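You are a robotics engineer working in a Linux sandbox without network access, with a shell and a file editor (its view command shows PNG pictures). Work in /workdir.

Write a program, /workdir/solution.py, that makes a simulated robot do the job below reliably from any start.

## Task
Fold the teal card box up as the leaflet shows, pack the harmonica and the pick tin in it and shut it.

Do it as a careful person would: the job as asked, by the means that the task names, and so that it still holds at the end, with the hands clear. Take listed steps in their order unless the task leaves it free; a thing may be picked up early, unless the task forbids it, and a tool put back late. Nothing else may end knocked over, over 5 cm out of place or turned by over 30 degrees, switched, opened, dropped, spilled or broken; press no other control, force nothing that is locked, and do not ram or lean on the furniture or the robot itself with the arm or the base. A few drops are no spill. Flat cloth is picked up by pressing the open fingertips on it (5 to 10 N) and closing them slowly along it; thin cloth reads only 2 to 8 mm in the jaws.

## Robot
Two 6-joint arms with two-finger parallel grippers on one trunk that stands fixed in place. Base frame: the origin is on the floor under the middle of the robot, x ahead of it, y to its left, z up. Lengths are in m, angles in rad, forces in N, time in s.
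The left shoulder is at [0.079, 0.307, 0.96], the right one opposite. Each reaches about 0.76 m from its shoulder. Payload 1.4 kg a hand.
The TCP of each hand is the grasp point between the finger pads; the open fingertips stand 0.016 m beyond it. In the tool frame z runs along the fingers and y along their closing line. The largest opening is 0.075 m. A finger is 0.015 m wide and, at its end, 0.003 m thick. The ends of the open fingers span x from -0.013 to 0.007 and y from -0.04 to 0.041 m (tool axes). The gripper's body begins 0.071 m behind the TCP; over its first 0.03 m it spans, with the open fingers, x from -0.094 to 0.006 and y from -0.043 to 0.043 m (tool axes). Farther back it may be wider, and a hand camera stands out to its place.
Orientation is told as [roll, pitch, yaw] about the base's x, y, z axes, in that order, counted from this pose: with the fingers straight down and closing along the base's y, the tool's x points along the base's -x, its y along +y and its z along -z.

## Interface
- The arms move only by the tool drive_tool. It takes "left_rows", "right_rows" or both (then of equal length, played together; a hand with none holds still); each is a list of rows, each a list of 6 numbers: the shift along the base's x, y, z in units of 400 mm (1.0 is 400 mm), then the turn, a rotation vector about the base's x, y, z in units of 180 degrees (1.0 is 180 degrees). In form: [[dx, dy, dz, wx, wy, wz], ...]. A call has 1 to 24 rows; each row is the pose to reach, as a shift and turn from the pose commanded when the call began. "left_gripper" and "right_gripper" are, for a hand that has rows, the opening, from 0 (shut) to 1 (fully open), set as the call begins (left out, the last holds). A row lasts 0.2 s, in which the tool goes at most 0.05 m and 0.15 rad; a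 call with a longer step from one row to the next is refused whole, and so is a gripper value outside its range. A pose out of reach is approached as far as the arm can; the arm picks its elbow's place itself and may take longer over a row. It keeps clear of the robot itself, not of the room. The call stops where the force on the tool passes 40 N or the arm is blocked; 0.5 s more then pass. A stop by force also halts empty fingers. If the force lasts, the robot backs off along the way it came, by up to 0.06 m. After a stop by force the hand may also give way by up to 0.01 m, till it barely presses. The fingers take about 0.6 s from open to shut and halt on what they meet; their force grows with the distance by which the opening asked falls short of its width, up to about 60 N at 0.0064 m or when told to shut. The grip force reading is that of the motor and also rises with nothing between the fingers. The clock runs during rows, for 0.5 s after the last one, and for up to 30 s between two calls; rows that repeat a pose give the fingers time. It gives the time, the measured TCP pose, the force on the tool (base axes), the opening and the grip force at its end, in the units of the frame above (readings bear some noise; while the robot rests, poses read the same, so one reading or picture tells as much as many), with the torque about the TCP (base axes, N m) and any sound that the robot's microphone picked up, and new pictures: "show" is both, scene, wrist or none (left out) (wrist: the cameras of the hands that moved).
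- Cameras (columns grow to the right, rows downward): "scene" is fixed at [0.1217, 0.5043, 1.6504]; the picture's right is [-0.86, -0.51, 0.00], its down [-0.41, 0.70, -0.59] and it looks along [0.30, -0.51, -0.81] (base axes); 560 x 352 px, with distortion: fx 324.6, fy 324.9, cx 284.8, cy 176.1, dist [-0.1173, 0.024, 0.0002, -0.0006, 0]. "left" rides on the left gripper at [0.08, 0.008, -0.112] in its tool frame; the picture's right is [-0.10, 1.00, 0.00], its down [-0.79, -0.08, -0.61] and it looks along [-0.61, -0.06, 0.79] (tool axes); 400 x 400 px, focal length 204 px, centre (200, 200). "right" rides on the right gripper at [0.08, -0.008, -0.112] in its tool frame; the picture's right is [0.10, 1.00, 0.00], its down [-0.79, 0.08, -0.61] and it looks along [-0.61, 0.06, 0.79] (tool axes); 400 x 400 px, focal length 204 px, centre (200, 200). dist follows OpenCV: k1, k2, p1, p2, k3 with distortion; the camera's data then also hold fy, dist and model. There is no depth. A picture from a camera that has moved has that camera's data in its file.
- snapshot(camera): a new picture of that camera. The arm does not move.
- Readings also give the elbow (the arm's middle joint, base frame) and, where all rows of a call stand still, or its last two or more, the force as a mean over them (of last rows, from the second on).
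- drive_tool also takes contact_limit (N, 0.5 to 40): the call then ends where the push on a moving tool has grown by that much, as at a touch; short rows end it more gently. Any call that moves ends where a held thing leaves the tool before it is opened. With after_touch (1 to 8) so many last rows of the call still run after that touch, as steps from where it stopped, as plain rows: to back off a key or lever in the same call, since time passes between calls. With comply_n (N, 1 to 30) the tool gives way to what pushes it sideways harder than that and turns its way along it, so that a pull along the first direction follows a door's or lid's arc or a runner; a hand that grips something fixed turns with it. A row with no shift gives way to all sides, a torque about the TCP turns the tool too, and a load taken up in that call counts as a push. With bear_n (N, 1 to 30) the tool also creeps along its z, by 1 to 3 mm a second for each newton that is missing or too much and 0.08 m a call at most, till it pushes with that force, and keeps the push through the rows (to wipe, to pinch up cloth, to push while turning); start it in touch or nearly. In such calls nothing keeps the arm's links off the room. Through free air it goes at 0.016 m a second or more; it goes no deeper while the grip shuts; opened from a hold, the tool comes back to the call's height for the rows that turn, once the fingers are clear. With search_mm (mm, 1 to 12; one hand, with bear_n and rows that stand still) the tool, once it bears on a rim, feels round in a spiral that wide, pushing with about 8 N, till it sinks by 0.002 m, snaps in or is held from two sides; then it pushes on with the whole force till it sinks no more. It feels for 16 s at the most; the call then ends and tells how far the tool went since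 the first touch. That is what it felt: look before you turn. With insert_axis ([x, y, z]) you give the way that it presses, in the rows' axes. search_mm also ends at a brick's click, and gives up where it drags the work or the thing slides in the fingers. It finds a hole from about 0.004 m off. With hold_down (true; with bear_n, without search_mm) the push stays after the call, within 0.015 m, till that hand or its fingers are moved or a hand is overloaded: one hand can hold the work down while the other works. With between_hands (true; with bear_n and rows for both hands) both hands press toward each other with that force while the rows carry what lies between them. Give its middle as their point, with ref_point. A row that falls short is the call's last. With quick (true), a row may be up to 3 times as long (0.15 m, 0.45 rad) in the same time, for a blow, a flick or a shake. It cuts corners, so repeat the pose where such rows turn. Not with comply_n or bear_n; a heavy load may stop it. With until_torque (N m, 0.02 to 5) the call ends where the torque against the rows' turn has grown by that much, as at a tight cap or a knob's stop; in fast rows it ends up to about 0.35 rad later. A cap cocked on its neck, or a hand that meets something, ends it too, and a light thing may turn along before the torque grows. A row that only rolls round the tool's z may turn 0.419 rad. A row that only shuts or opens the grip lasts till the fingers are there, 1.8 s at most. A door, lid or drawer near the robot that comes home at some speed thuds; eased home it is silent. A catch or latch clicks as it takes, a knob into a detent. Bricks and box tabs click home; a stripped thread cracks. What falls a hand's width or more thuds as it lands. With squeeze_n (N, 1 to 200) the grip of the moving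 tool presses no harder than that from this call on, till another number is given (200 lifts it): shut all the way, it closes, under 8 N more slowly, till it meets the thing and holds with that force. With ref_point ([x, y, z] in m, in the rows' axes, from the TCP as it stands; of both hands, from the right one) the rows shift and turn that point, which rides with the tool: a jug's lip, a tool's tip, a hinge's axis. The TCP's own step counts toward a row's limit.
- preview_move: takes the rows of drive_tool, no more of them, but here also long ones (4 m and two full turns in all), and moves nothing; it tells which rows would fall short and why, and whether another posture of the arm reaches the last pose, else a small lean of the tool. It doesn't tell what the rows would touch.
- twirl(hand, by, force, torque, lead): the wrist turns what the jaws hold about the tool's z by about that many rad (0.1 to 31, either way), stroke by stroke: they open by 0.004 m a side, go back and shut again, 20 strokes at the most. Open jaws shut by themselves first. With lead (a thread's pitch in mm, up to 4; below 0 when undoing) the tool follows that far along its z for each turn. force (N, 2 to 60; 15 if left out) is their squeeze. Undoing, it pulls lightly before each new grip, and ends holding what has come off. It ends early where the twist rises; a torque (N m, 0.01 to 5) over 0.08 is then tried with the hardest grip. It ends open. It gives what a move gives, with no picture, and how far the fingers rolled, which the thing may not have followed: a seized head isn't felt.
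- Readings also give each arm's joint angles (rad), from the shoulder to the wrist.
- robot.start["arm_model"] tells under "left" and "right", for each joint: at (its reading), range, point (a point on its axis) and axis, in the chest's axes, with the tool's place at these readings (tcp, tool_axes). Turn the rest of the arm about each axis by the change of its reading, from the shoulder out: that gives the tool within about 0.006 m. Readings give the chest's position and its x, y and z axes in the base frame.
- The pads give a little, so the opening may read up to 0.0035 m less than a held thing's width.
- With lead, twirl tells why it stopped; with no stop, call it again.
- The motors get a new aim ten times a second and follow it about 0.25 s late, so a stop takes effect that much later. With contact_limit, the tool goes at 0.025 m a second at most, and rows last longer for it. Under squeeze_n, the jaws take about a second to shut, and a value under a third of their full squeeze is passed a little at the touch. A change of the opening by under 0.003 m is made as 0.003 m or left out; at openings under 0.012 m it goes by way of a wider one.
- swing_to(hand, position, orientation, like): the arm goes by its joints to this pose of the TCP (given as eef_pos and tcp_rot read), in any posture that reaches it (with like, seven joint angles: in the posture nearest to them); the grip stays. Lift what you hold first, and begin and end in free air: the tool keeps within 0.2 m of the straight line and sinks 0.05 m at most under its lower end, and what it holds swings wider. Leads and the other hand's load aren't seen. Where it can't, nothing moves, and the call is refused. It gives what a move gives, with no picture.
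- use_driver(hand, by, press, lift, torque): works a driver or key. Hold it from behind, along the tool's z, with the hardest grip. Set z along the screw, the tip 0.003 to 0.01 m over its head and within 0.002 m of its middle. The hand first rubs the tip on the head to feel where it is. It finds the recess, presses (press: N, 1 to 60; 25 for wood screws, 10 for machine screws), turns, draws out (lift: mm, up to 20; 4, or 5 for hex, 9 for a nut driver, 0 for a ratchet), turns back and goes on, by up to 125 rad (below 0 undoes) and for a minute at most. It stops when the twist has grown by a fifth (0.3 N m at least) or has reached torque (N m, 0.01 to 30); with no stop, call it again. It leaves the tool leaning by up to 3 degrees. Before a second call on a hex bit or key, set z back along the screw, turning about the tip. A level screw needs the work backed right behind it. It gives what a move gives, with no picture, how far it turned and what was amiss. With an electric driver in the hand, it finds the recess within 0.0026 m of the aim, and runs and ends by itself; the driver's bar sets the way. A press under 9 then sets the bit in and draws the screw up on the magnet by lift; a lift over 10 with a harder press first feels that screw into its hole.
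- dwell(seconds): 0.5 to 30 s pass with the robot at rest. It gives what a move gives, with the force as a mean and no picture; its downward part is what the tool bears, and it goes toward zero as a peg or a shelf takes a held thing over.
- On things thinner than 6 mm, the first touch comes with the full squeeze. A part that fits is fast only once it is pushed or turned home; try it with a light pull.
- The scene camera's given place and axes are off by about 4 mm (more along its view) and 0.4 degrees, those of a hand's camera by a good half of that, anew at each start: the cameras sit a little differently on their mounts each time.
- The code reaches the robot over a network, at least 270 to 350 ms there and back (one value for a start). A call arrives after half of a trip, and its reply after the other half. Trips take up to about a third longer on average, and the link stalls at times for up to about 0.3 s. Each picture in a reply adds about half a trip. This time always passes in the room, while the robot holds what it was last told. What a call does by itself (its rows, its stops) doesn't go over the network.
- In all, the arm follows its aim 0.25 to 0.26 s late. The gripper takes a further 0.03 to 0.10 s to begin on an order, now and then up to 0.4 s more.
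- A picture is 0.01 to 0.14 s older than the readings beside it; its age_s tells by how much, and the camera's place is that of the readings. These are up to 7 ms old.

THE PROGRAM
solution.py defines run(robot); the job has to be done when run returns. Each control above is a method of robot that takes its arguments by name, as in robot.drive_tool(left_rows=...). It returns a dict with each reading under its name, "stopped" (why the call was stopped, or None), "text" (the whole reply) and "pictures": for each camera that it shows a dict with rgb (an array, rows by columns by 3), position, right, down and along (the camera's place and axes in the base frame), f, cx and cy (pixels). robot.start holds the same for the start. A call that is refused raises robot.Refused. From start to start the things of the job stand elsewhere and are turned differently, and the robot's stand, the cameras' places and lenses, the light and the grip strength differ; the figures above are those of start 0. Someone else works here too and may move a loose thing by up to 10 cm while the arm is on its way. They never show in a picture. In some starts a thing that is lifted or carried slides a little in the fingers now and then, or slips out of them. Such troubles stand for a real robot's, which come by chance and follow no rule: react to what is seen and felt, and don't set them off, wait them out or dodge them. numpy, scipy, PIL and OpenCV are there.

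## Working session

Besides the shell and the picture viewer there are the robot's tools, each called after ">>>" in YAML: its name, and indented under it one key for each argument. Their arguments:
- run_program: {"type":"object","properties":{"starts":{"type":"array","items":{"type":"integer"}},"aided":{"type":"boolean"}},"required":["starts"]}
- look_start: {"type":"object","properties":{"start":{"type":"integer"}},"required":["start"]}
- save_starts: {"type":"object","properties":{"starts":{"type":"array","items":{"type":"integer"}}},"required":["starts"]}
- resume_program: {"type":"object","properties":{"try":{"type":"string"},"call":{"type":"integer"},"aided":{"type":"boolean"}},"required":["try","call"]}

Start 0 reads:
time: 0.0
left_eef_pos: [0.2962, 0.4053, 0.9614]
left_tcp_rot: [0.019, 0.007, 0.002]
left_wrist_force: [-0.2, 0.5, 0.1]
left_torque: [0.02, -0.03, -0.01]
left_width: 0.075
left_gripper_force: 0.0
left_joint angles: [-0.347, 0.106, 0.0, 1.789, 1.246, 1.592, -0.346]
left_elbow: [0.1051, 0.3159, 1.223]
right_eef_pos: [0.2146, -0.5114, 0.9625]
right_tcp_rot: [-0.007, -0.009, -0.003]
right_wrist_force: [-0.2, -0.3, -0.8]
right_torque: [-0.06, -0.03, 0.0]
right_width: 0.075
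right_gripper_force: 0.0
right_joint angles: [-0.819, 0.061, 0.0, 1.831, 1.239, 1.569, -0.815]
right_elbow: [0.0849, -0.3259, 1.224]
chest position: [0.0, 0.0001, 0.9601]
chest axes: [[1.0, 0.0, 0.0], [0.0, 1.0, 0.0], [0.0, 0.0, 1.0]]
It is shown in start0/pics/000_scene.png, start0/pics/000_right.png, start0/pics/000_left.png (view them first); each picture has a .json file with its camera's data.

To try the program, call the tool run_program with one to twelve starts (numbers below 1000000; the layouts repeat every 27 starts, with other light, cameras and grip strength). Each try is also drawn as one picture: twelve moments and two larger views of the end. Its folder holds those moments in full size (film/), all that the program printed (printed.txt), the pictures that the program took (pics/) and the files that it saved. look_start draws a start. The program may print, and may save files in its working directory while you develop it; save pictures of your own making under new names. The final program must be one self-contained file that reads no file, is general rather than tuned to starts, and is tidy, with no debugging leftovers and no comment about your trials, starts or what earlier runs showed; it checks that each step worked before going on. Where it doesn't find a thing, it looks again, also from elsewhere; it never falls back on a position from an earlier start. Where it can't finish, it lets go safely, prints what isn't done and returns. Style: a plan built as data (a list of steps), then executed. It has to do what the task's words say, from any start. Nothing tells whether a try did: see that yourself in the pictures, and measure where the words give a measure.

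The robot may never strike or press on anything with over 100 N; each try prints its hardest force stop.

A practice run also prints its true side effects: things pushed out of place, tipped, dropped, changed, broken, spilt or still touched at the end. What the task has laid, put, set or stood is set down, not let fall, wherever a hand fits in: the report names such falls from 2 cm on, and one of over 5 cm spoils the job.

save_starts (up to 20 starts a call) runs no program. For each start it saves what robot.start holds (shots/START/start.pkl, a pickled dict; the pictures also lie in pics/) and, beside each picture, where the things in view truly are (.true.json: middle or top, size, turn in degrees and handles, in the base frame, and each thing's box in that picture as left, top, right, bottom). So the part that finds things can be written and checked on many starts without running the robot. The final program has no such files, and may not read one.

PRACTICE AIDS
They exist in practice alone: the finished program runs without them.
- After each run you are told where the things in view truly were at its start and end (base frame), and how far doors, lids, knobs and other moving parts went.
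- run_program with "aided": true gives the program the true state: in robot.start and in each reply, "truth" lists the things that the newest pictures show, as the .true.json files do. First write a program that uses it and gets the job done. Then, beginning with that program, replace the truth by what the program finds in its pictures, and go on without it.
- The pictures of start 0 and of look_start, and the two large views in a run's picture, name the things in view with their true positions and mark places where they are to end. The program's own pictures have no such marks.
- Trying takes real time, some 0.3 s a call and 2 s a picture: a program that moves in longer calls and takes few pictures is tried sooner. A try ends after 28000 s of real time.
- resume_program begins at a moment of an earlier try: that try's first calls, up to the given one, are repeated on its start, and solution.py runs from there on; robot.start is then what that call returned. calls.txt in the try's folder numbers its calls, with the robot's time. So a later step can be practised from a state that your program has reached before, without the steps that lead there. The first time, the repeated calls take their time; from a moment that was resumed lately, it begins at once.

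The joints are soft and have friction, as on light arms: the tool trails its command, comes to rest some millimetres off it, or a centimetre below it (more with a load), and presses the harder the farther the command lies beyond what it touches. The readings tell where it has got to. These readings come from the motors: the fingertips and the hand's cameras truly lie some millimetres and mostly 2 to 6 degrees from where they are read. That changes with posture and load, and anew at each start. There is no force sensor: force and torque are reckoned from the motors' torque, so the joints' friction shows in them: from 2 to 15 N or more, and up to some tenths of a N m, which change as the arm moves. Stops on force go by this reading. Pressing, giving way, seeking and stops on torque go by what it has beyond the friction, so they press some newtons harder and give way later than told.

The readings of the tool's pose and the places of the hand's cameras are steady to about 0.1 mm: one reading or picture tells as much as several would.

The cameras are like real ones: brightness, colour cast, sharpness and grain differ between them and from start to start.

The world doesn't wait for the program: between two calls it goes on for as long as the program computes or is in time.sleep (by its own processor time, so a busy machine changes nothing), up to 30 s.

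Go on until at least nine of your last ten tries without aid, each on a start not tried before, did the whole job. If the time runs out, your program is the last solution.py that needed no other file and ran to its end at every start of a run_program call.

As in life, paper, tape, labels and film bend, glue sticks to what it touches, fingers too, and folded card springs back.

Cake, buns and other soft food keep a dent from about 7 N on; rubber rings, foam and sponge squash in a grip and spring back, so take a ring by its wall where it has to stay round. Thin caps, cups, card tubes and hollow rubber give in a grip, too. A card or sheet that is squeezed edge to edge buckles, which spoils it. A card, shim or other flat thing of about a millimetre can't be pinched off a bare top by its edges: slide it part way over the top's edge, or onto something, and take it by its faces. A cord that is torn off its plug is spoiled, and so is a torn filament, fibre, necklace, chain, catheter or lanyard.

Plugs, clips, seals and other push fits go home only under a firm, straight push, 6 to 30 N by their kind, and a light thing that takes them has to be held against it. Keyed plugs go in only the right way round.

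```bash
cd /workdir; ls -laR . | head -50; for f in start0/pics/*.json; do echo $f; cat $f; echo; done; nproc; free -g; python3 -c "import cv2, scipy, numpy; print(cv2.__version__, scipy.__version__, numpy.__version__)"; pip list 2>/dev/null | head -80
```

```text
.:
total 16
drwxr-xr-x  4 agent agent 4096 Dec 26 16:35 .
drwxr-xr-x 22 root  root  4096 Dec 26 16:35 ..
drwxr-xr-x  2 agent agent 4096 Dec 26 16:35 pics
drwxr-xr-x  3 agent agent 4096 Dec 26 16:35 start0

./pics:
total 8
drwxr-xr-x 2 agent agent 4096 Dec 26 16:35 .
drwxr-xr-x 4 agent agent 4096 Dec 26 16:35 ..

./start0:
total 12
drwxr-xr-x 3 agent agent 4096 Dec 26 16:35 .
drwxr-xr-x 4 agent agent 4096 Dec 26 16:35 ..
drwxr-xr-x 2 agent agent 4096 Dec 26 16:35 pics

./start0/pics:
total 804
drwxr-xr-x 2 agent agent   4096 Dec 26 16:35 .
drwxr-xr-x 3 agent agent   4096 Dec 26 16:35 ..
-rw-r--r-- 1 agent agent    198 Jan  1  1970 000_left.json
-rw-r--r-- 1 agent agent 243624 Jan  1  1970 000_left.png
-rw-r--r-- 1 agent agent    200 Jan  1  1970 000_right.json
-rw-r--r-- 1 agent agent 251714 Jan  1  1970 000_right.png
-rw-r--r-- 1 agent agent    276 Jan  1  1970 000_scene.json
-rw-r--r-- 1 agent agent 302943 Jan  1  1970 000_scene.png
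start0/pics/000_left.json
{"position": [0.2174, 0.4093, 1.0742], "right": [0.096, 0.9953, 0.0181], "down": [0.7916, -0.0874, 0.6048], "along": [0.6035, -0.0438, -0.7962], "f": 204.3, "cx": 200.0, "cy": 200.0, "age_s": 0.022}
start0/pics/000_right.json
{"position": [0.1342, -0.5174, 1.0728], "right": [-0.0936, 0.9956, -0.0086], "down": [0.7825, 0.0788, 0.6177], "along": [0.6156, 0.0511, -0.7864], "f": 204.3, "cx": 200.0, "cy": 200.0, "age_s": 0.022}
start0/pics/000_scene.json
{"position": [0.1217, 0.5043, 1.6504], "right": [-0.8623, -0.5064, 0.0], "down": [-0.409, 0.6965, -0.5896], "along": [0.2986, -0.5085, -0.8077], "f": 324.6, "cx": 284.8, "cy": 176.1, "fy": 324.9, "dist": [-0.1173, 0.024, 0.0002, -0.0006, 0], "model": "radial", "age_s": 0.041}
2
               total        used        free      shared  buff/cache   available
Mem:               3           0           3           0           0           3
Swap:              0           0           0
4.12.0 1.16.1 2.3.5
```

View /workdir/start0/pics/000_scene.png

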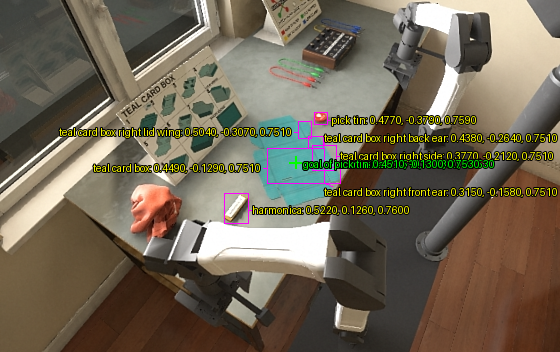

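View /workdir/start0/pics/000_left.png

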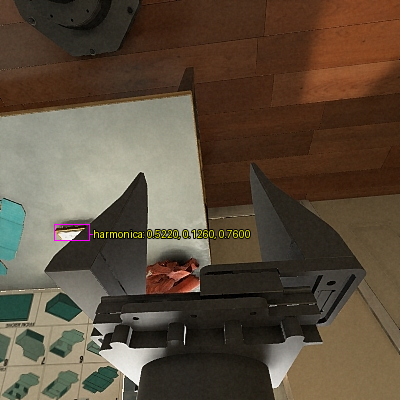

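View /workdir/start0/pics/000_right.png

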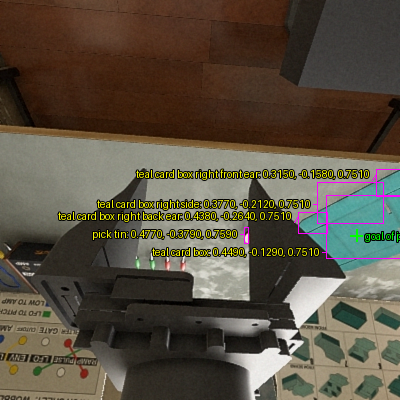

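>>> save_starts:
  starts: [0,1,2,3,4,5,6,7,8,9,10,11,12,13,14,15,16,17,18,19]

```text
shots/0: start.pkl, pics/000_scene.true.json, pics/000_right.true.json, pics/000_left.true.json
shots/1: start.pkl, pics/000_scene.true.json, pics/000_right.true.json, pics/000_left.true.json
shots/2: start.pkl, pics/000_scene.true.json, pics/000_right.true.json, pics/000_left.true.json
shots/3: start.pkl, pics/000_scene.true.json, pics/000_right.true.json, pics/000_left.true.json
shots/4: start.pkl, pics/000_scene.true.json, pics/000_right.true.json, pics/000_left.true.json
shots/5: start.pkl, pics/000_scene.true.json, pics/000_right.true.json, pics/000_left.true.json
shots/6: start.pkl, pics/000_scene.true.json, pics/000_right.true.json, pics/000_left.true.json
shots/7: start.pkl, pics/000_scene.true.json, pics/000_right.true.json, pics/000_left.true.json
shots/8: start.pkl, pics/000_scene.true.json, pics/000_right.true.json, pics/000_left.true.json
shots/9: start.pkl, pics/000_scene.true.json, pics/000_right.true.json, pics/000_left.true.json
shots/10: start.pkl, pics/000_scene.true.json, pics/000_right.true.json, pics/000_left.true.json
shots/11: start.pkl, pics/000_scene.true.json, pics/000_right.true.json, pics/000_left.true.json
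shots/12: start.pkl, pics/000_scene.true.json, pics/000_right.true.json, pics/000_left.true.json
shots/13: start.pkl, pics/000_scene.true.json, pics/000_right.true.json, pics/000_left.true.json
shots/14: start.pkl, pics/000_scene.true.json, pics/000_right.true.json, pics/000_left.true.json
shots/15: start.pkl, pics/000_scene.true.json, pics/000_right.true.json, pics/000_left.true.json
shots/16: start.pkl, pics/000_scene.true.json, pics/000_right.true.json, pics/000_left.true.json
shots/17: start.pkl, pics/000_scene.true.json, pics/000_right.true.json, pics/000_left.true.json
shots/18: start.pkl, pics/000_scene.true.json, pics/000_right.true.json, pics/000_left.true.json
shots/19: start.pkl, pics/000_scene.true.json, pics/000_right.true.json, pics/000_left.true.json
```

```bash
cd /workdir; ls -R shots | head -40; cat shots/0/pics/*scene*.true.json 2>/dev/null || find shots/0 -name "*.json"
```

```text
shots:
0
1
10
11
12
13
14
15
16
17
18
19
2
3
4
5
6
7
8
9

shots/0:
pics
start.pkl

shots/0/pics:
000_left.json
000_left.png
000_left.true.json
000_right.json
000_right.png
000_right.true.json
000_scene.json
000_scene.png
000_scene.true.json

shots/1:
pics
start.pkl
{"time_s": 0.0, "things": [{"name": "teal card box", "centre": [0.449, -0.129, 0.751], "size": [0.173, 0.113, 0.003], "yaw": -131.0, "tilt": 0, "foot_top_z": [0.75, 0.753], "box": [267, 148, 324, 183]}, {"name": "harmonica", "centre": [0.522, 0.126, 0.76], "size": [0.1, 0.027, 0.02], "yaw": -89.0, "tilt": 0, "foot_top_z": [0.75, 0.77], "box": [224, 193, 248, 223]}, {"name": "teal card box inside", "top": [0.451, -0.13, 0.753], "size": [0.146, 0.076], "yaw": -131.0}, {"name": "pick tin", "centre": [0.477, -0.379, 0.759], "size": [0.05, 0.05, 0.019], "yaw": -96.0, "tilt": 0, "foot_top_z": [0.75, 0.769], "box": [314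, 112, 327, 124]}, {"name": "teal card box right back ear", "centre": [0.438, -0.264, 0.751], "handles": [[0.455, -0.274, 0.751]], "moves": "turns", "axis": [-0.65, -0.76, 0.0], "pivot": [0.417, -0.247, 0.751], "now": 0.0, "shut_open": [90.0, 0.0], "box": [308, 136, 323, 148]}, {"name": "teal card box right side", "centre": [0.377, -0.212, 0.751], "moves": "turns", "axis": [-0.76, 0.65, 0.0], "pivot": [0.393, -0.194, 0.751], "now": -0.0, "shut_open": [90.0, 0.0], "box": [312, 145, 336, 170]}, {"name": "teal card box right lid wing", "centre": [0.504, -0.307, 0.751], "handles": [[0.503, -0.325, 0.751]], "moves": "turns", "axis": [-0.76, 0.65, 0.0], "pivot": [0.513, -0.292, 0.751], "now": 0.0, "shut_open": [90.0, 0.0], "box": [298, 121, 311, 138]}, {"name": "teal card box right front ear", "centre": [0.315, -0.158, 0.751], "handles": [[0.301, -0.14, 0.751]], "moves": "turns", "axis": [0.65, 0.76, 0.0], "pivot": [0.337, -0.178, 0.751], "now": -0.0, "shut_open": [90.0, 0.0], "box": [324, 167, 340, 183]}]}
```

```bash
cd /workdir; mkdir -p w; cat > w/a.py <<'E'
import pickle,json,cv2,numpy as np
s=pickle.load(open('shots/0/start.pkl','rb'))
for k,v in s.items():
    if k=='pictures':
        for c,p in v.items(): print(c,{a:(b if a!='rgb' else b.shape) for a,b in p.items()})
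    else: print(k,v)
ims=[cv2.imread(f'shots/{i}/pics/000_scene.png') for i in range(12)]
cv2.imwrite('w/m.png',np.vstack([np.hstack(ims[i*3:i*3+3]) for i in range(4)]))
im=ims[0]
cv2.imwrite('w/s0.png',cv2.resize(im[30:240,110:370],None,fx=5,fy=5,interpolation=cv2.INTER_CUBIC))
E
python3 w/a.py
```

```text
stopped None
text time: 0.0
left_eef_pos: [0.2962, 0.4053, 0.9614]
left_tcp_rot: [0.019, 0.007, 0.002]
left_wrist_force: [-0.2, 0.5, 0.1]
left_torque: [0.02, -0.03, -0.01]
left_width: 0.075
left_gripper_force: 0.0
left_joint angles: [-0.347, 0.106, 0.0, 1.789, 1.246, 1.592, -0.346]
left_elbow: [0.1051, 0.3159, 1.223]
right_eef_pos: [0.2146, -0.5114, 0.9625]
right_tcp_rot: [-0.007, -0.009, -0.003]
right_wrist_force: [-0.2, -0.3, -0.8]
right_torque: [-0.06, -0.03, 0.0]
right_width: 0.075
right_gripper_force: 0.0
right_joint angles: [-0.819, 0.061, 0.0, 1.831, 1.239, 1.569, -0.815]
right_elbow: [0.0849, -0.3259, 1.224]
chest position: [0.0, 0.0001, 0.9601]
chest axes: [[1.0, 0.0, 0.0], [0.0, 1.0, 0.0], [0.0, 0.0, 1.0]]
time 0.0
left_eef_pos [0.2962, 0.4053, 0.9614]
left_tcp_rot [0.019, 0.007, 0.002]
left_wrist_force [-0.2, 0.5, 0.1]
left_torque [0.02, -0.03, -0.01]
left_width 0.075
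left_gripper_force 0.0
left_joint angles [-0.347, 0.106, 0.0, 1.789, 1.246, 1.592, -0.346]
left_elbow [0.1051, 0.3159, 1.223]
right_eef_pos [0.2146, -0.5114, 0.9625]
right_tcp_rot [-0.007, -0.009, -0.003]
right_wrist_force [-0.2, -0.3, -0.8]
right_torque [-0.06, -0.03, 0.0]
right_width 0.075
right_gripper_force 0.0
right_joint angles [-0.819, 0.061, 0.0, 1.831, 1.239, 1.569, -0.815]
right_elbow [0.0849, -0.3259, 1.224]
chest position [0.0, 0.0001, 0.9601]
chest axes [[1.0, 0.0, 0.0], [0.0, 1.0, 0.0], [0.0, 0.0, 1.0]]
scene {'position': array([0.1217, 0.5043, 1.6504]), 'right': array([-0.8623, -0.5064,  0.    ]), 'down': array([-0.409 ,  0.6965, -0.5896]), 'along': array([ 0.2986, -0.5085, -0.8077]), 'f': 324.6, 'cx': 284.8, 'cy': 176.1, 'fy': 324.9, 'dist': array([-0.1173,  0.024 ,  0.0002, -0.0006,  0.    ]), 'model': 'radial', 'age_s': 0.041, 'rgb': (352, 560, 3)}
right {'position': array([ 0.1342, -0.5174,  1.0728]), 'right': array([-0.0936,  0.9956, -0.0086]), 'down': array([0.7825, 0.0788, 0.6177]), 'along': array([ 0.6156,  0.0511, -0.7864]), 'f': 204.3, 'cx': 200.0, 'cy': 200.0, 'age_s': 0.022, 'rgb': (400, 400, 3)}
left {'position': array([0.2174, 0.4093, 1.0742]), 'right': array([0.096 , 0.9953, 0.0181]), 'down': array([ 0.7916, -0.0874,  0.6048]), 'along': array([ 0.6035, -0.0438, -0.7962]), 'f': 204.3, 'cx': 200.0, 'cy': 200.0, 'age_s': 0.022, 'rgb': (400, 400, 3)}
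arm_model {'left': {'at': [-0.34784, 0.10594, 0.0, 1.78844, 1.24669, 1.59157, -0.34558], 'range': [[-2.58309, 3.01942], [-1.53589, 2.05949], [0.0, 0.0], [0.03491, 3.05433], [-1.53589, 1.53589], [0.03491, 3.10669], [-2.05949, 2.05949]], 'point': [[0.06, 0.3, -0.0409], [0.0788, 0.3068, 0.0], [0.0788, 0.3068, 0.0], [0.1051, 0.3163, 0.2625], [0.3414, 0.402, 0.2415], [0.3785, 0.4155, 0.1675], [0.3412, 0.4027, 0.1322]], 'axis': [[0.0, 0.0, -1.0], [-0.3408, 0.9401, 0.0], [0.0, 0.0, 0.0], [-0.3408, 0.9401, 0.0], [-0.3408, 0.9401, 0.0], [0.9401, 0.3408, 0.0005], [0.0066, -0.0197, 0.9998]], 'slides': [False, False, False, False, False, False, False], 'tcp': [0.2963, 0.4052, 0.0015], 'tool_axes': [[-1.0, -0.0022, 0.0066], [-0.0021, 0.9998, 0.0197], [-0.0066, 0.0197, -0.9998]]}, 'right': {'at': [-0.81786, 0.06039, 0.0, 1.83155, 1.23849, 1.56975, -0.81455], 'range': [[-2.58309, 3.01942], [-1.53589, 2.05949], [0.0, 0.0], [0.03491, 3.05433], [-1.53589, 1.53589], [0.03491, 3.10669], [-2.05949, 2.05949]], 'point': [[0.06, -0.3, -0.0409], [0.0737, -0.3146, 0.0], [0.0737, -0.3146, 0.0], [0.0846, -0.3262, 0.2635], [0.2565, -0.5097, 0.2431], [0.2841, -0.5391, 0.1695], [0.2574, -0.5105, 0.1338]], 'axis': [[0.0, 0.0, 1.0], [0.7296, 0.6838, 0.0], [0.0, 0.0, 0.0], [0.7296, 0.6838, 0.0], [0.7296, 0.6838, 0.0], [-0.6838, 0.7296, -0.0111], [0.0083, -0.0074, -0.9999]], 'slides': [False, False, False, False, False, False, False], 'tcp': [0.2145, -0.5114, 0.0024], 'tool_axes': [[-1.0, 0.0032, -0.0084], [0.0032, 1.0, -0.0074], [0.0083, -0.0074, -0.9999]]}}
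```

View /workdir/w/m.png

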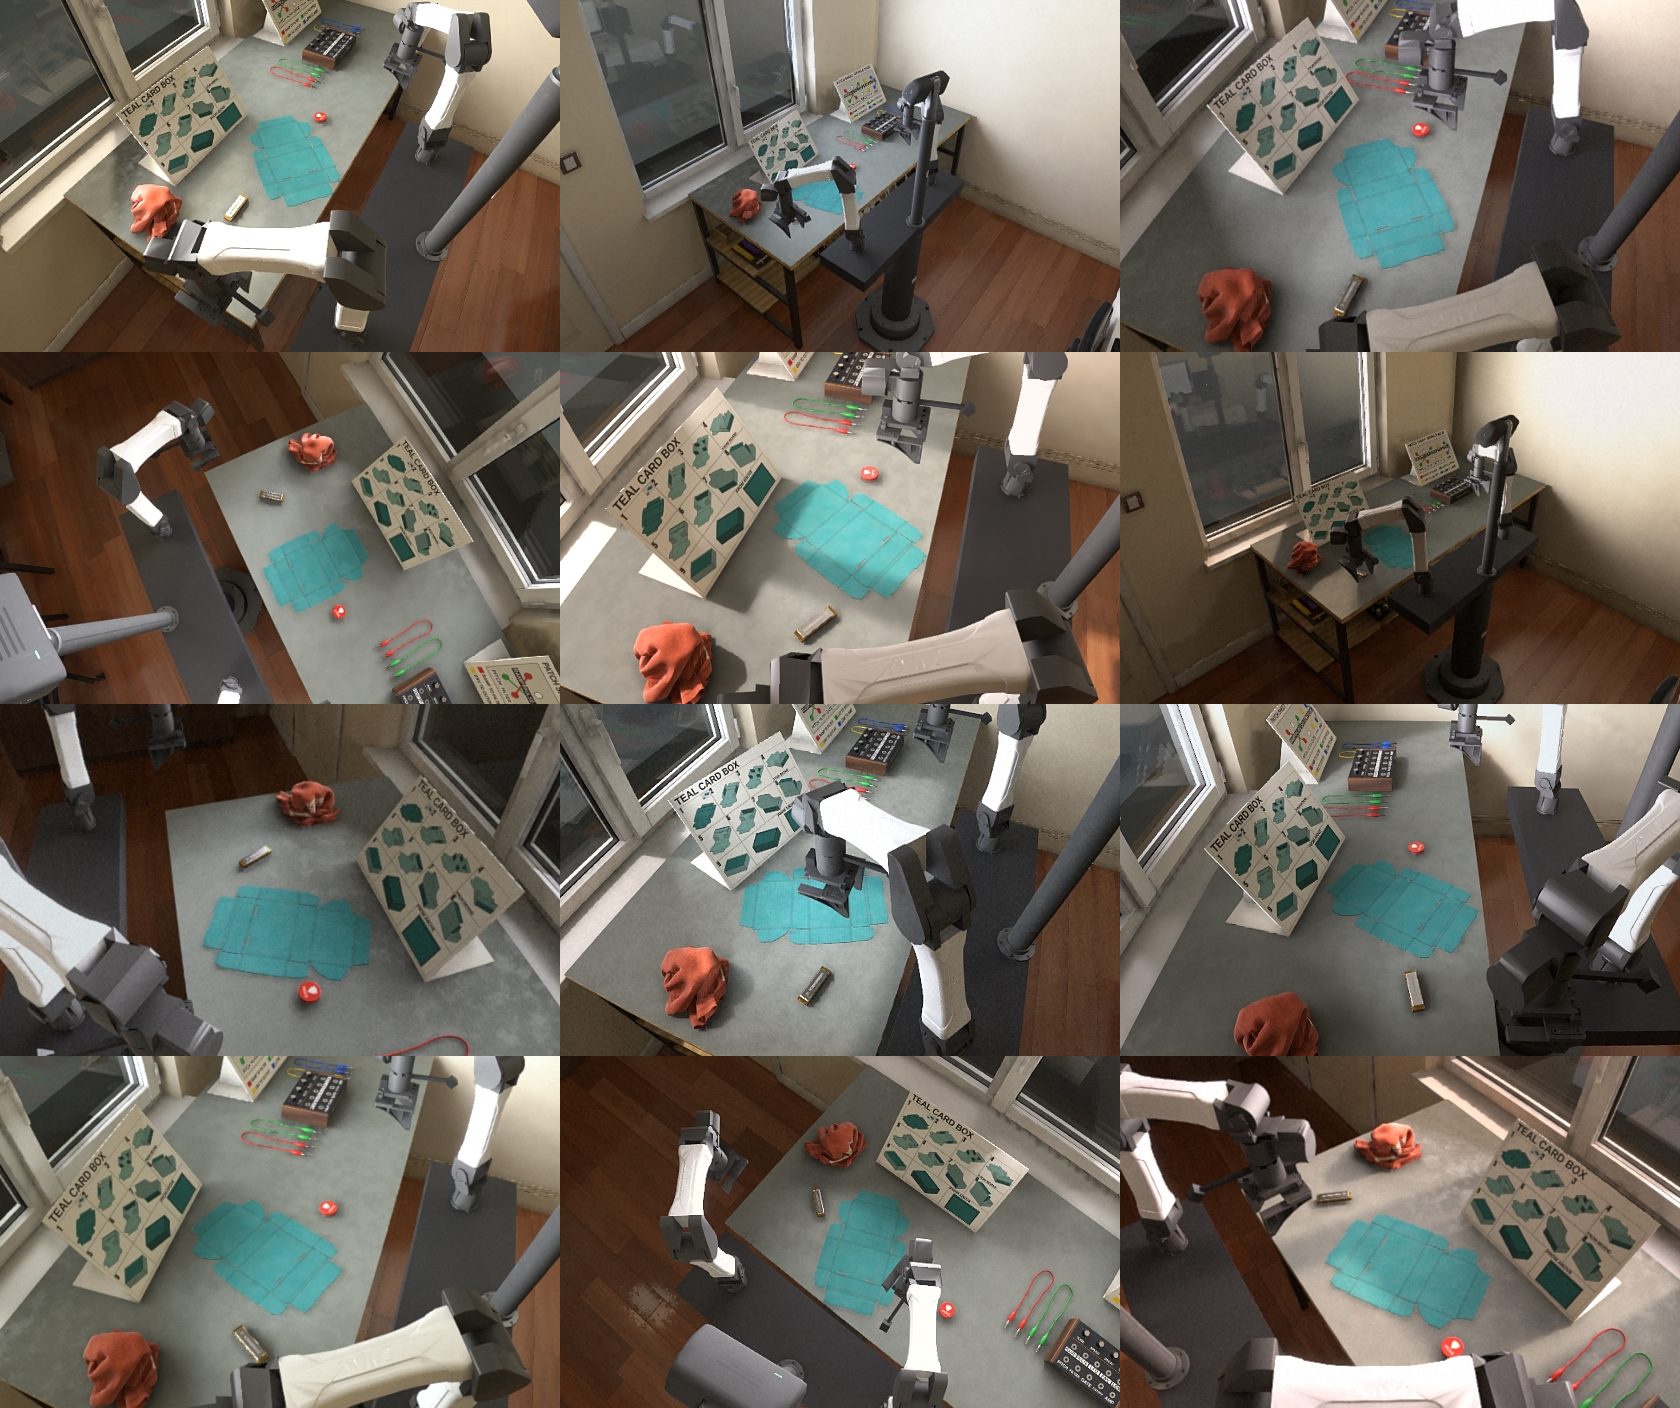

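View /workdir/w/s0.png

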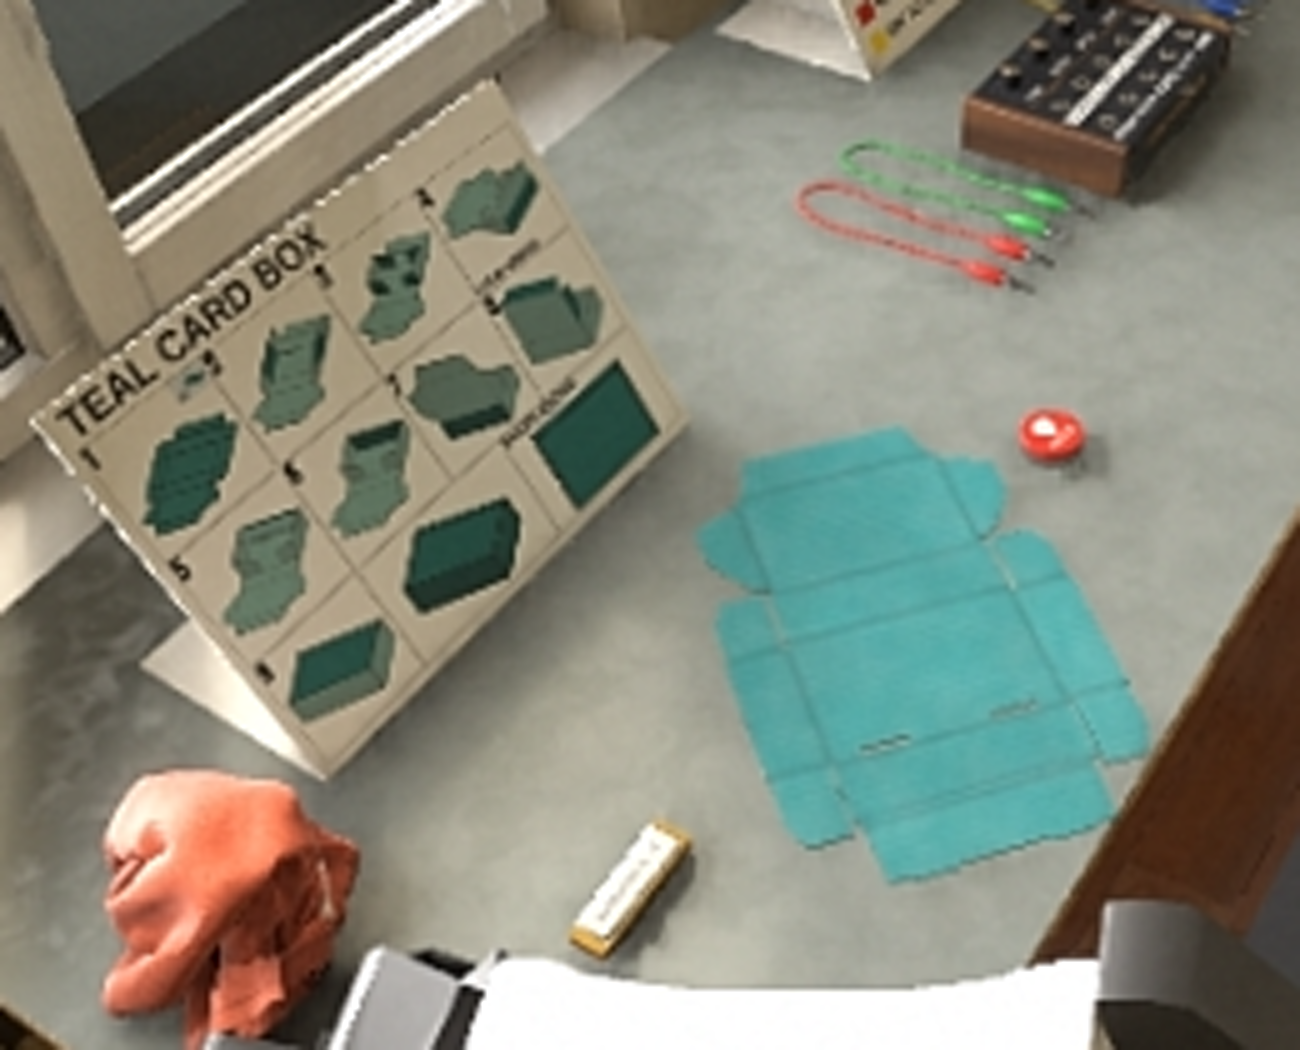

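>>> save_starts:
  starts: [20,21,22,23,24,25,26,27,28,29,30,31,32,33,34,35,36,37,38,39]

```text
shots/20: start.pkl, pics/000_scene.true.json, pics/000_right.true.json, pics/000_left.true.json
shots/21: start.pkl, pics/000_scene.true.json, pics/000_right.true.json, pics/000_left.true.json
shots/22: start.pkl, pics/000_scene.true.json, pics/000_right.true.json, pics/000_left.true.json
shots/23: start.pkl, pics/000_scene.true.json, pics/000_right.true.json, pics/000_left.true.json
shots/24: start.pkl, pics/000_scene.true.json, pics/000_right.true.json, pics/000_left.true.json
shots/25: start.pkl, pics/000_scene.true.json, pics/000_right.true.json, pics/000_left.true.json
shots/26: start.pkl, pics/000_scene.true.json, pics/000_right.true.json, pics/000_left.true.json
shots/27: start.pkl, pics/000_scene.true.json, pics/000_right.true.json, pics/000_left.true.json
shots/28: start.pkl, pics/000_scene.true.json, pics/000_right.true.json, pics/000_left.true.json
shots/29: start.pkl, pics/000_scene.true.json, pics/000_right.true.json, pics/000_left.true.json
shots/30: start.pkl, pics/000_scene.true.json, pics/000_right.true.json, pics/000_left.true.json
shots/31: start.pkl, pics/000_scene.true.json, pics/000_right.true.json, pics/000_left.true.json
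shots/32: start.pkl, pics/000_scene.true.json, pics/000_right.true.json, pics/000_left.true.json
shots/33: start.pkl, pics/000_scene.true.json, pics/000_right.true.json, pics/000_left.true.json
shots/34: start.pkl, pics/000_scene.true.json, pics/000_right.true.json, pics/000_left.true.json
shots/35: start.pkl, pics/000_scene.true.json, pics/000_right.true.json, pics/000_left.true.json
shots/36: start.pkl, pics/000_scene.true.json, pics/000_right.true.json, pics/000_left.true.json
shots/37: start.pkl, pics/000_scene.true.json, pics/000_right.true.json, pics/000_left.true.json
shots/38: start.pkl, pics/000_scene.true.json, pics/000_right.true.json, pics/000_left.true.json
shots/39: start.pkl, pics/000_scene.true.json, pics/000_right.true.json, pics/000_left.true.json
```

```bash
cd /workdir; cat > w/b.py <<'E'
import pickle,json,cv2,numpy as np,glob
names=set()
for i in range(40):
    T={}
    for f in glob.glob(f'shots/{i}/pics/*.true.json'):
        for t in json.load(open(f))['things']: T[t['name']]=t
    names|=set(T)
    s=pickle.load(open(f'shots/{i}/start.pkl','rb'))
    o=f'{i:2d} '
    for n in ['teal card box','harmonica','pick tin']:
        t=T.get(n)
        o+= f"{t['centre']} {t['size']} {t['yaw']} | " if t else 'none | '
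    print(o, s['left_eef_pos'],s['right_eef_pos'],s['chest position'])
print(names)
E
python3 w/b.py
```

```text
 0 [0.449, -0.129, 0.751] [0.173, 0.113, 0.003] -131.0 | [0.522, 0.126, 0.76] [0.1, 0.027, 0.02] -89.0 | [0.477, -0.379, 0.759] [0.05, 0.05, 0.019] -96.0 |  [0.2962, 0.4053, 0.9614] [0.2146, -0.5114, 0.9625] [0.0, 0.0001, 0.9601]
 1 [0.473, 0.001, 0.751] [0.173, 0.113, 0.003] -74.0 | none | [0.535, -0.256, 0.759] [0.05, 0.05, 0.019] -69.0 |  [0.2612, 0.466, 0.9628] [0.2615, -0.4603, 0.9617] [-0.0001, -0.0, 0.9601]
 2 [0.443, -0.044, 0.751] [0.173, 0.113, 0.003] -142.0 | [0.459, 0.218, 0.76] [0.1, 0.027, 0.02] 85.0 | [0.456, -0.331, 0.759] [0.05, 0.05, 0.019] -96.0 |  [0.2785, 0.4385, 0.9634] [0.3347, -0.211, 0.9635] [0.0001, -0.0002, 0.9601]
 3 [0.485, -0.059, 0.751] [0.173, 0.113, 0.003] -90.0 | [0.492, 0.273, 0.76] [0.1, 0.027, 0.02] 141.0 | [0.522, -0.254, 0.759] [0.05, 0.05, 0.019] -83.0 |  [0.2729, 0.4524, 0.9627] [0.2518, -0.4778, 0.9853] [-0.0, 0.0001, 0.9601]
 4 [0.408, -0.1, 0.751] [0.173, 0.113, 0.003] -115.0 | [0.434, 0.149, 0.76] [0.1, 0.027, 0.02] -122.0 | [0.441, -0.326, 0.759] [0.05, 0.05, 0.019] -82.0 |  [0.2906, 0.4152, 0.9623] [0.3069, -0.2492, 0.9637] [-0.0, 0.0, 0.96]
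 5 [0.468, 0.054, 0.751] [0.173, 0.113, 0.003] -102.0 | [0.468, 0.341, 0.76] [0.1, 0.027, 0.02] 11.0 | [0.517, -0.163, 0.759] [0.05, 0.05, 0.019] -116.0 |  [0.2369, 0.494, 0.9626] [0.2811, -0.4311, 0.9852] [0.0, 0.0, 0.9601]
 6 [0.507, -0.113, 0.751] [0.173, 0.113, 0.003] -114.0 | [0.522, 0.142, 0.76] [0.1, 0.027, 0.02] -154.0 | [0.544, -0.314, 0.759] [0.05, 0.05, 0.019] -92.0 |  [0.2899, 0.4232, 0.9617] [0.2271, -0.5029, 0.9983] [-0.0001, 0.0002, 0.9602]
 7 [0.435, -0.025, 0.751] [0.173, 0.113, 0.003] -65.0 | [0.367, 0.22, 0.76] [0.1, 0.027, 0.02] 78.0 | [0.408, -0.298, 0.759] [0.05, 0.05, 0.019] -80.0 |  [0.3251, 0.085, 0.9619] [0.2514, -0.4799, 1.0109] [0.0002, 0.0001, 0.9602]
 8 [0.469, 0.039, 0.751] [0.173, 0.113, 0.003] -118.0 | [0.46, 0.296, 0.76] [0.1, 0.027, 0.02] 103.0 | [0.468, -0.205, 0.759] [0.05, 0.05, 0.019] -104.0 |  [0.2472, 0.483, 1.0] [0.2735, -0.4451, 0.9622] [-0.0001, 0.0, 0.9599]
 9 [0.485, -0.03, 0.751] [0.173, 0.113, 0.003] -108.0 | [0.451, 0.216, 0.76] [0.1, 0.027, 0.02] -29.0 | [0.405, -0.237, 0.759] [0.05, 0.05, 0.019] -103.0 |  [0.2685, 0.4532, 0.9616] [0.2537, -0.4701, 0.9618] [0.0001, 0.0, 0.9601]
10 [0.359, 0.052, 0.751] [0.173, 0.113, 0.003] -68.0 | [0.432, 0.291, 0.76] [0.1, 0.027, 0.02] -129.0 | [0.408, -0.26, 0.759] [0.05, 0.05, 0.019] -81.0 |  [0.2464, 0.4814, 0.9999] [0.3118, -0.1177, 0.9623] [-0.0001, -0.0001, 0.96]
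11 [0.505, 0.017, 0.751] [0.173, 0.113, 0.003] -152.0 | [0.491, 0.293, 0.76] [0.1, 0.027, 0.02] -26.0 | [0.475, -0.259, 0.759] [0.05, 0.05, 0.019] -88.0 |  [0.2536, 0.1001, 1.0173] [0.268, -0.4587, 0.9966] [-0.0001, 0.0001, 0.9599]
12 [0.479, 0.043, 0.751] [0.173, 0.113, 0.003] -84.0 | [0.532, 0.288, 0.76] [0.1, 0.027, 0.02] 143.0 | [0.534, -0.269, 0.759] [0.05, 0.05, 0.019] -92.0 |  [0.2523, 0.4785, 0.9627] [0.3241, -0.0893, 0.9635] [0.0002, 0.0002, 0.9601]
13 [0.462, 0.068, 0.751] [0.173, 0.113, 0.003] 92.0 | [0.412, 0.285, 0.76] [0.1, 0.027, 0.02] -137.0 | [0.436, -0.198, 0.759] [0.05, 0.05, 0.019] -93.0 |  [0.3504, 0.1837, 0.9638] [0.2809, -0.4359, 0.9619] [-0.0002, 0.0, 0.9599]
14 [0.443, -0.025, 0.751] [0.173, 0.113, 0.003] -62.0 | [0.379, 0.299, 0.76] [0.1, 0.027, 0.02] 38.0 | [0.388, -0.229, 0.759] [0.05, 0.05, 0.019] -90.0 |  [0.3144, 0.1178, 0.9624] [0.3007, -0.1445, 0.9627] [0.0001, 0.0001, 0.96]
15 [0.483, -0.065, 0.751] [0.173, 0.113, 0.003] -66.0 | [0.505, 0.283, 0.76] [0.1, 0.027, 0.02] 7.0 | [0.502, -0.263, 0.759] [0.05, 0.05, 0.019] -94.0 |  [0.3259, 0.0813, 0.9644] [0.2492, -0.4768, 0.9615] [-0.0001, 0.0001, 0.9602]
16 [0.442, -0.026, 0.751] [0.173, 0.113, 0.003] -10.0 | [0.465, 0.302, 0.76] [0.1, 0.027, 0.02] 9.0 | [0.485, -0.234, 0.759] [0.05, 0.05, 0.019] -88.0 |  [0.2631, 0.4648, 0.9979] [0.2632, -0.4653, 1.0078] [0.0001, 0.0001, 0.9602]
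17 [0.425, 0.057, 0.751] [0.173, 0.113, 0.003] -95.0 | [0.44, 0.288, 0.76] [0.1, 0.027, 0.02] 178.0 | [0.453, -0.138, 0.759] [0.05, 0.05, 0.019] -65.0 |  [0.2848, 0.1753, 1.0216] [0.2805, -0.431, 0.962] [0.0, 0.0001, 0.9598]
18 [0.478, -0.102, 0.751] [0.173, 0.113, 0.003] -17.0 | [0.423, 0.246, 0.76] [0.1, 0.027, 0.02] 31.0 | [0.425, -0.299, 0.759] [0.05, 0.05, 0.019] -106.0 |  [0.2621, 0.0742, 1.0008] [0.327, -0.2205, 1.0022] [0.0001, 0.0001, 0.9602]
19 [0.467, -0.079, 0.751] [0.173, 0.113, 0.003] -60.0 | [0.425, 0.218, 0.76] [0.1, 0.027, 0.02] 114.0 | [0.457, -0.28, 0.759] [0.05, 0.05, 0.019] -85.0 |  [0.2796, 0.4407, 0.9613] [0.337, -0.2064, 0.9828] [-0.0001, -0.0001, 0.96]
20 [0.441, 0.037, 0.751] [0.173, 0.113, 0.003] 76.0 | [0.457, 0.349, 0.76] [0.1, 0.027, 0.02] -30.0 | [0.433, -0.193, 0.759] [0.05, 0.05, 0.019] -54.0 |  [0.2956, 0.1559, 0.9858] [0.2786, -0.4387, 0.9612] [-0.0, -0.0, 0.9599]
21 [0.447, 0.012, 0.751] [0.173, 0.113, 0.003] 129.0 | [0.423, 0.273, 0.76] [0.1, 0.027, 0.02] 93.0 | [0.436, -0.249, 0.759] [0.05, 0.05, 0.019] -126.0 |  [0.3142, 0.1116, 0.9942] [0.3572, -0.1749, 0.9628] [-0.0, -0.0001, 0.96]
22 [0.404, -0.121, 0.751] [0.173, 0.113, 0.003] -29.0 | [0.455, 0.21, 0.76] [0.1, 0.027, 0.02] 77.0 | [0.474, -0.316, 0.759] [0.05, 0.05, 0.019] -78.0 |  [0.2703, 0.0517, 0.9636] [0.2242, -0.5048, 1.0039] [-0.0001, 0.0, 0.9601]
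23 [0.456, -0.101, 0.751] [0.173, 0.113, 0.003] -128.0 | [0.431, 0.197, 0.76] [0.1, 0.027, 0.02] 81.0 | [0.431, -0.306, 0.759] [0.05, 0.05, 0.019] -97.0 |  [0.267, 0.0575, 0.9633] [0.3161, -0.2364, 0.9626] [-0.0001, -0.0001, 0.96]
24 [0.477, -0.08, 0.751] [0.173, 0.113, 0.003] -2.0 | [0.427, 0.28, 0.76] [0.1, 0.027, 0.02] -36.0 | [0.435, -0.279, 0.759] [0.05, 0.05, 0.019] -88.0 |  [0.2629, 0.0712, 1.0186] [0.3309, -0.2138, 0.9634] [-0.0001, -0.0002, 0.9601]
25 [0.503, 0.124, 0.751] [0.173, 0.113, 0.003] -54.0 | [0.54, 0.378, 0.76] [0.1, 0.027, 0.02] -34.0 | [0.543, -0.181, 0.759] [0.05, 0.05, 0.019] -54.0 |  [0.2239, 0.5049, 0.9608] [0.2928, -0.4164, 0.9617] [0.0002, 0.0002, 0.96]
26 [0.406, -0.078, 0.751] [0.173, 0.113, 0.003] -110.0 | [0.462, 0.17, 0.76] [0.1, 0.027, 0.02] 80.0 | [0.482, -0.313, 0.759] [0.05, 0.05, 0.019] -58.0 |  [0.2839, 0.425, 0.9963] [0.2312, -0.4965, 1.0118] [-0.0001, -0.0, 0.96]
27 [0.449, -0.129, 0.751] [0.173, 0.113, 0.003] -131.0 | [0.522, 0.126, 0.76] [0.1, 0.027, 0.02] -89.0 | [0.477, -0.379, 0.759] [0.05, 0.05, 0.019] -96.0 |  [0.2975, 0.406, 0.9616] [0.2608, -0.5866, 0.9636] [0.0002, 0.0, 0.96]
28 [0.473, 0.001, 0.751] [0.173, 0.113, 0.003] -74.0 | [0.522, 0.278, 0.76] [0.1, 0.027, 0.02] -6.0 | [0.535, -0.256, 0.759] [0.05, 0.05, 0.019] -69.0 |  [0.3179, 0.108, 0.9633] [0.2645, -0.463, 0.9919] [-0.0001, -0.0, 0.9601]
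29 [0.443, -0.044, 0.751] [0.173, 0.113, 0.003] -142.0 | [0.459, 0.218, 0.76] [0.1, 0.027, 0.02] 85.0 | [0.456, -0.331, 0.759] [0.05, 0.05, 0.019] -96.0 |  [0.2813, 0.4389, 1.0185] [0.244, -0.4841, 1.0209] [-0.0, 0.0001, 0.96]
30 [0.485, -0.059, 0.751] [0.173, 0.113, 0.003] -90.0 | [0.492, 0.273, 0.76] [0.1, 0.027, 0.02] 141.0 | [0.522, -0.254, 0.759] [0.05, 0.05, 0.019] -83.0 |  [0.2719, 0.4514, 0.9627] [0.2518, -0.4792, 0.9623] [0.0001, -0.0001, 0.9602]
31 [0.408, -0.1, 0.751] [0.173, 0.113, 0.003] -115.0 | [0.434, 0.149, 0.76] [0.1, 0.027, 0.02] -122.0 | [0.441, -0.326, 0.759] [0.05, 0.05, 0.019] -82.0 |  [0.2917, 0.4158, 0.9617] [0.221, -0.5074, 1.0273] [0.0001, -0.0, 0.96]
32 [0.468, 0.054, 0.751] [0.173, 0.113, 0.003] -102.0 | [0.468, 0.341, 0.76] [0.1, 0.027, 0.02] 11.0 | [0.517, -0.163, 0.759] [0.05, 0.05, 0.019] -116.0 |  [0.3165, 0.2389, 0.988] [0.2826, -0.4321, 0.9838] [0.0, 0.0, 0.9599]
33 [0.507, -0.113, 0.751] [0.173, 0.113, 0.003] -114.0 | [0.522, 0.142, 0.76] [0.1, 0.027, 0.02] -154.0 | [0.544, -0.314, 0.759] [0.05, 0.05, 0.019] -92.0 |  [0.2888, 0.4191, 0.9621] [0.226, -0.4992, 1.0167] [-0.0, -0.0001, 0.96]
34 [0.435, -0.025, 0.751] [0.173, 0.113, 0.003] -65.0 | [0.367, 0.22, 0.76] [0.1, 0.027, 0.02] 78.0 | [0.408, -0.298, 0.759] [0.05, 0.05, 0.019] -80.0 |  [0.2625, 0.0809, 0.9944] [0.3389, -0.2022, 0.9625] [0.0001, 0.0, 0.9602]
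35 [0.469, 0.039, 0.751] [0.173, 0.113, 0.003] -118.0 | [0.46, 0.296, 0.76] [0.1, 0.027, 0.02] 103.0 | [0.468, -0.205, 0.759] [0.05, 0.05, 0.019] -104.0 |  [0.3326, 0.2156, 0.9863] [0.274, -0.4444, 0.9952] [0.0, 0.0, 0.9601]
36 [0.485, -0.03, 0.751] [0.173, 0.113, 0.003] -108.0 | [0.451, 0.216, 0.76] [0.1, 0.027, 0.02] -29.0 | [0.405, -0.237, 0.759] [0.05, 0.05, 0.019] -103.0 |  [0.2699, 0.4544, 0.9616] [0.2534, -0.4699, 0.9619] [-0.0001, -0.0001, 0.96]
37 [0.359, 0.052, 0.751] [0.173, 0.113, 0.003] -68.0 | [0.432, 0.291, 0.76] [0.1, 0.027, 0.02] -129.0 | [0.408, -0.26, 0.759] [0.05, 0.05, 0.019] -81.0 |  [0.2469, 0.482, 0.9615] [0.3068, -0.1303, 1.0035] [0.0001, 0.0, 0.96]
38 [0.505, 0.017, 0.751] [0.173, 0.113, 0.003] -152.0 | [0.491, 0.293, 0.76] [0.1, 0.027, 0.02] -26.0 | [0.475, -0.259, 0.759] [0.05, 0.05, 0.019] -88.0 |  [0.2572, 0.473, 0.9853] [0.2618, -0.0828, 0.9853] [-0.0001, 0.0001, 0.9599]
39 [0.479, 0.043, 0.751] [0.173, 0.113, 0.003] -84.0 | [0.532, 0.288, 0.76] [0.1, 0.027, 0.02] 143.0 | [0.535, -0.269, 0.759] [0.05, 0.05, 0.019] -92.0 |  [0.2509, 0.475, 0.9916] [0.2695, -0.4496, 0.9846] [-0.0001, -0.0001, 0.9599]
{'orange t-shirt', 'teal card box left lid wing', 'teal card box left back ear', 'teal card box lid', 'harmonica', 'teal card box right side', 'teal card box inner wall', 'teal card box wall top', 'teal card box right back ear', 'teal card box', 'teal card box lid flap', 'teal card box left side', 'red plug', 'green plug', 'teal card box back wall', 'teal card box inside', 'teal card box right front ear', 'teal card box front wall', 'teal card box left front ear', 'pick tin', 'teal card box right lid wing'}
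```

```bash
cd /workdir; cat > w/b.py <<'E'
import pickle,json,cv2,numpy as np,glob
from collections import defaultdict
D=defaultdict(list)
for i in range(40):
    T={}
    for f in glob.glob(f'shots/{i}/pics/*.true.json'):
        for t in json.load(open(f))['things']: T[t['name']]=t
    b=T['teal card box']; a=np.radians(b['yaw']); R=np.array([[np.cos(a),-np.sin(a),0],[np.sin(a),np.cos(a),0],[0,0,1]]); c=np.array(b['centre']); c[2]=.75
    for n,t in T.items():
        if 'teal' in n:
            D[n].append([R.T@(np.array(t[k])-c)*1000 if k in t else np.zeros(3) for k in ['centre','pivot','top']]+[R.T@(np.array(t['handles'][0])-c)*1000 if 'handles' in t else np.zeros(3), R.T@np.array(t.get('axis',[0,0,0]))]+[np.array(t.get('shut_open',[0,0])+[t.get('now',0)])])
np.set_printoptions(precision=1,suppress=True,linewidth=200)
for n,v in sorted(D.items()):
    v=np.array(v); print(n,len(v)); print('   ',*np.median(v,0)); print('   sd',*v.std(0))
ims=[cv2.imread(f'shots/{i}/pics/000_scene.png') for i in range(12,27)]
cv2.imwrite('w/m.png',np.vstack([np.hstack(ims[i*3:i*3+3]) for i in range(5)]))
E
python3 w/b.py
```

```text
teal card box 40
    [0. 0. 1.] [0. 0. 0.] [0. 0. 0.] [0. 0. 0.] [0. 0. 0.] [0. 0. 0.]
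   sd [0. 0. 0.] [0. 0. 0.] [0. 0. 0.] [0. 0. 0.] [0. 0. 0.] [0. 0. 0.]
teal card box back wall 23
    [-0.1 80.4  1. ] [-0.2 56.8  1. ] [0. 0. 0.] [0. 0. 0.] [1. 0. 0.] [90.  0.  0.]
   sd [0.5 0.4 0. ] [0.5 0.4 0. ] [0. 0. 0.] [0. 0. 0.] [0. 0. 0.] [0. 0. 0.]
teal card box front wall 23
    [  0.  -80.3   1. ] [  0.2 -56.4   1. ] [0. 0. 0.] [0. 0. 0.] [-1. -0.  0.] [90.  0.  0.]
   sd [0.5 0.4 0. ] [0.5 0.4 0. ] [0. 0. 0.] [0. 0. 0.] [0. 0. 0.] [0. 0. 0.]
teal card box inner wall 21
    [   0.5 -133.5    1. ] [   0.3 -110.5    1. ] [0. 0. 0.] [   0.2 -149.     1. ] [-1. -0.  0.] [90.  0.  0.]
   sd [0.7 0.3 0. ] [0.5 0.2 0. ] [0. 0. 0.] [0.8 0.4 0. ] [0. 0. 0.] [0. 0. 0.]
teal card box inside 40
    [0. 0. 0.] [0. 0. 0.] [0. 2. 3.] [0. 0. 0.] [0. 0. 0.] [0. 0. 0.]
   sd [0. 0. 0.] [0. 0. 0.] [0.5 0.4 0. ] [0. 0. 0.] [0. 0. 0.] [0. 0. 0.]
teal card box left back ear 21
    [-110.1   79.7    1. ] [-110.8   53.3    1. ] [0. 0. 0.] [-100.3   99.6    1. ] [1. 0. 0.] [90.  0.  0.]
   sd [0.6 0.6 0. ] [0.4 0.7 0. ] [0. 0. 0.] [0.6 0.5 0. ] [0. 0. 0.] [0. 0. 0.]
teal card box left front ear 27
    [-110.   -82.5    1. ] [-110.7  -53.3    1. ] [0. 0. 0.] [-100.1 -105.5    1. ] [-1. -0.  0.] [90.  0.  0.]
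   sd [0.5 0.7 0. ] [0.4 0.6 0. ] [0. 0. 0.] [0.7 0.7 0. ] [0. 0. 0.] [0. 0. 0.]
teal card box left lid wing 13
    [-98.7 157.6   1. ] [-82.1 155.3   1. ] [0. 0. 0.] [-113.   168.8    1. ] [-0.  1.  0.] [90.  0.  0.]
   sd [0.8 0.6 0. ] [0.7 0.4 0. ] [0. 0. 0.] [0.9 0.6 0. ] [0. 0. 0.] [0. 0. 0.]
teal card box left side 22
    [-110.2   -0.2    1. ] [-86.5  -0.1   1. ] [0. 0. 0.] [0. 0. 0.] [-0.  1.  0.] [90.  0.  0.]
   sd [0.4 0.7 0. ] [0.4 0.7 0. ] [0. 0. 0.] [0. 0. 0.] [0. 0. 0.] [0. 0. 0.]
teal card box lid 18
    [ -0.2 155.3   1. ] [ -0.2 103.6   1. ] [0. 0. 0.] [0. 0. 0.] [1. 0. 0.] [90.  0.  0.]
   sd [0.8 0.4 0. ] [0.6 0.4 0. ] [0. 0. 0.] [0. 0. 0.] [0. 0. 0.] [0. 0. 0.]
teal card box lid flap 10
    [ -0.6 226.    1. ] [ -0.7 206.8   1. ] [0. 0. 0.] [ -0.4 237.7   1. ] [1. 0. 0.] [90.  0.  0.]
   sd [0.9 0.3 0. ] [1.  0.4 0. ] [0. 0. 0.] [1.1 0.4 0. ] [0. 0. 0.] [0. 0. 0.]
teal card box right back ear 24
    [109.8  80.    1. ] [110.5  53.3   1. ] [0. 0. 0.] [105.5  99.8   1. ] [1. 0. 0.] [90.  0.  0.]
   sd [0.5 0.6 0. ] [0.5 0.7 0. ] [0. 0. 0.] [0.7 0.5 0. ] [0. 0. 0.] [0. 0. 0.]
teal card box right front ear 32
    [109.9 -82.3   1. ] [110.8 -52.9   1. ] [0. 0. 0.] [ 105.9 -105.3    1. ] [-1.  0.  0.] [90.  0.  0.]
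   sd [0.5 0.7 0. ] [0.5 0.6 0. ] [0. 0. 0.] [0.5 0.7 0. ] [0. 0. 0.] [0. 0. 0.]
teal card box right lid wing 16
    [ 98.5 158.3   1. ] [ 81.7 155.7   1. ] [0. 0. 0.] [112.6 169.5   1. ] [ 0. -1.  0.] [90.  0.  0.]
   sd [0.9 0.5 0. ] [0.7 0.4 0. ] [0. 0. 0.] [0.8 0.6 0. ] [0. 0. 0.] [0. 0. 0.]
teal card box right side 28
    [110.4   0.1   1. ] [86.4  0.1  1. ] [0. 0. 0.] [0. 0. 0.] [ 0. -1.  0.] [90.  0.  0.]
   sd [0.3 0.6 0. ] [0.4 0.5 0. ] [0. 0. 0.] [0. 0. 0.] [0. 0. 0.] [0. 0. 0.]
teal card box wall top 23
    [   0.3 -107.2    1. ] [   0.2 -103.8    1. ] [0. 0. 0.] [0. 0. 0.] [-1. -0.  0.] [90.  0.  0.]
   sd [0.5 0.3 0. ] [0.5 0.4 0. ] [0. 0. 0.] [0. 0. 0.] [0. 0. 0.] [0. 0. 0.]
```

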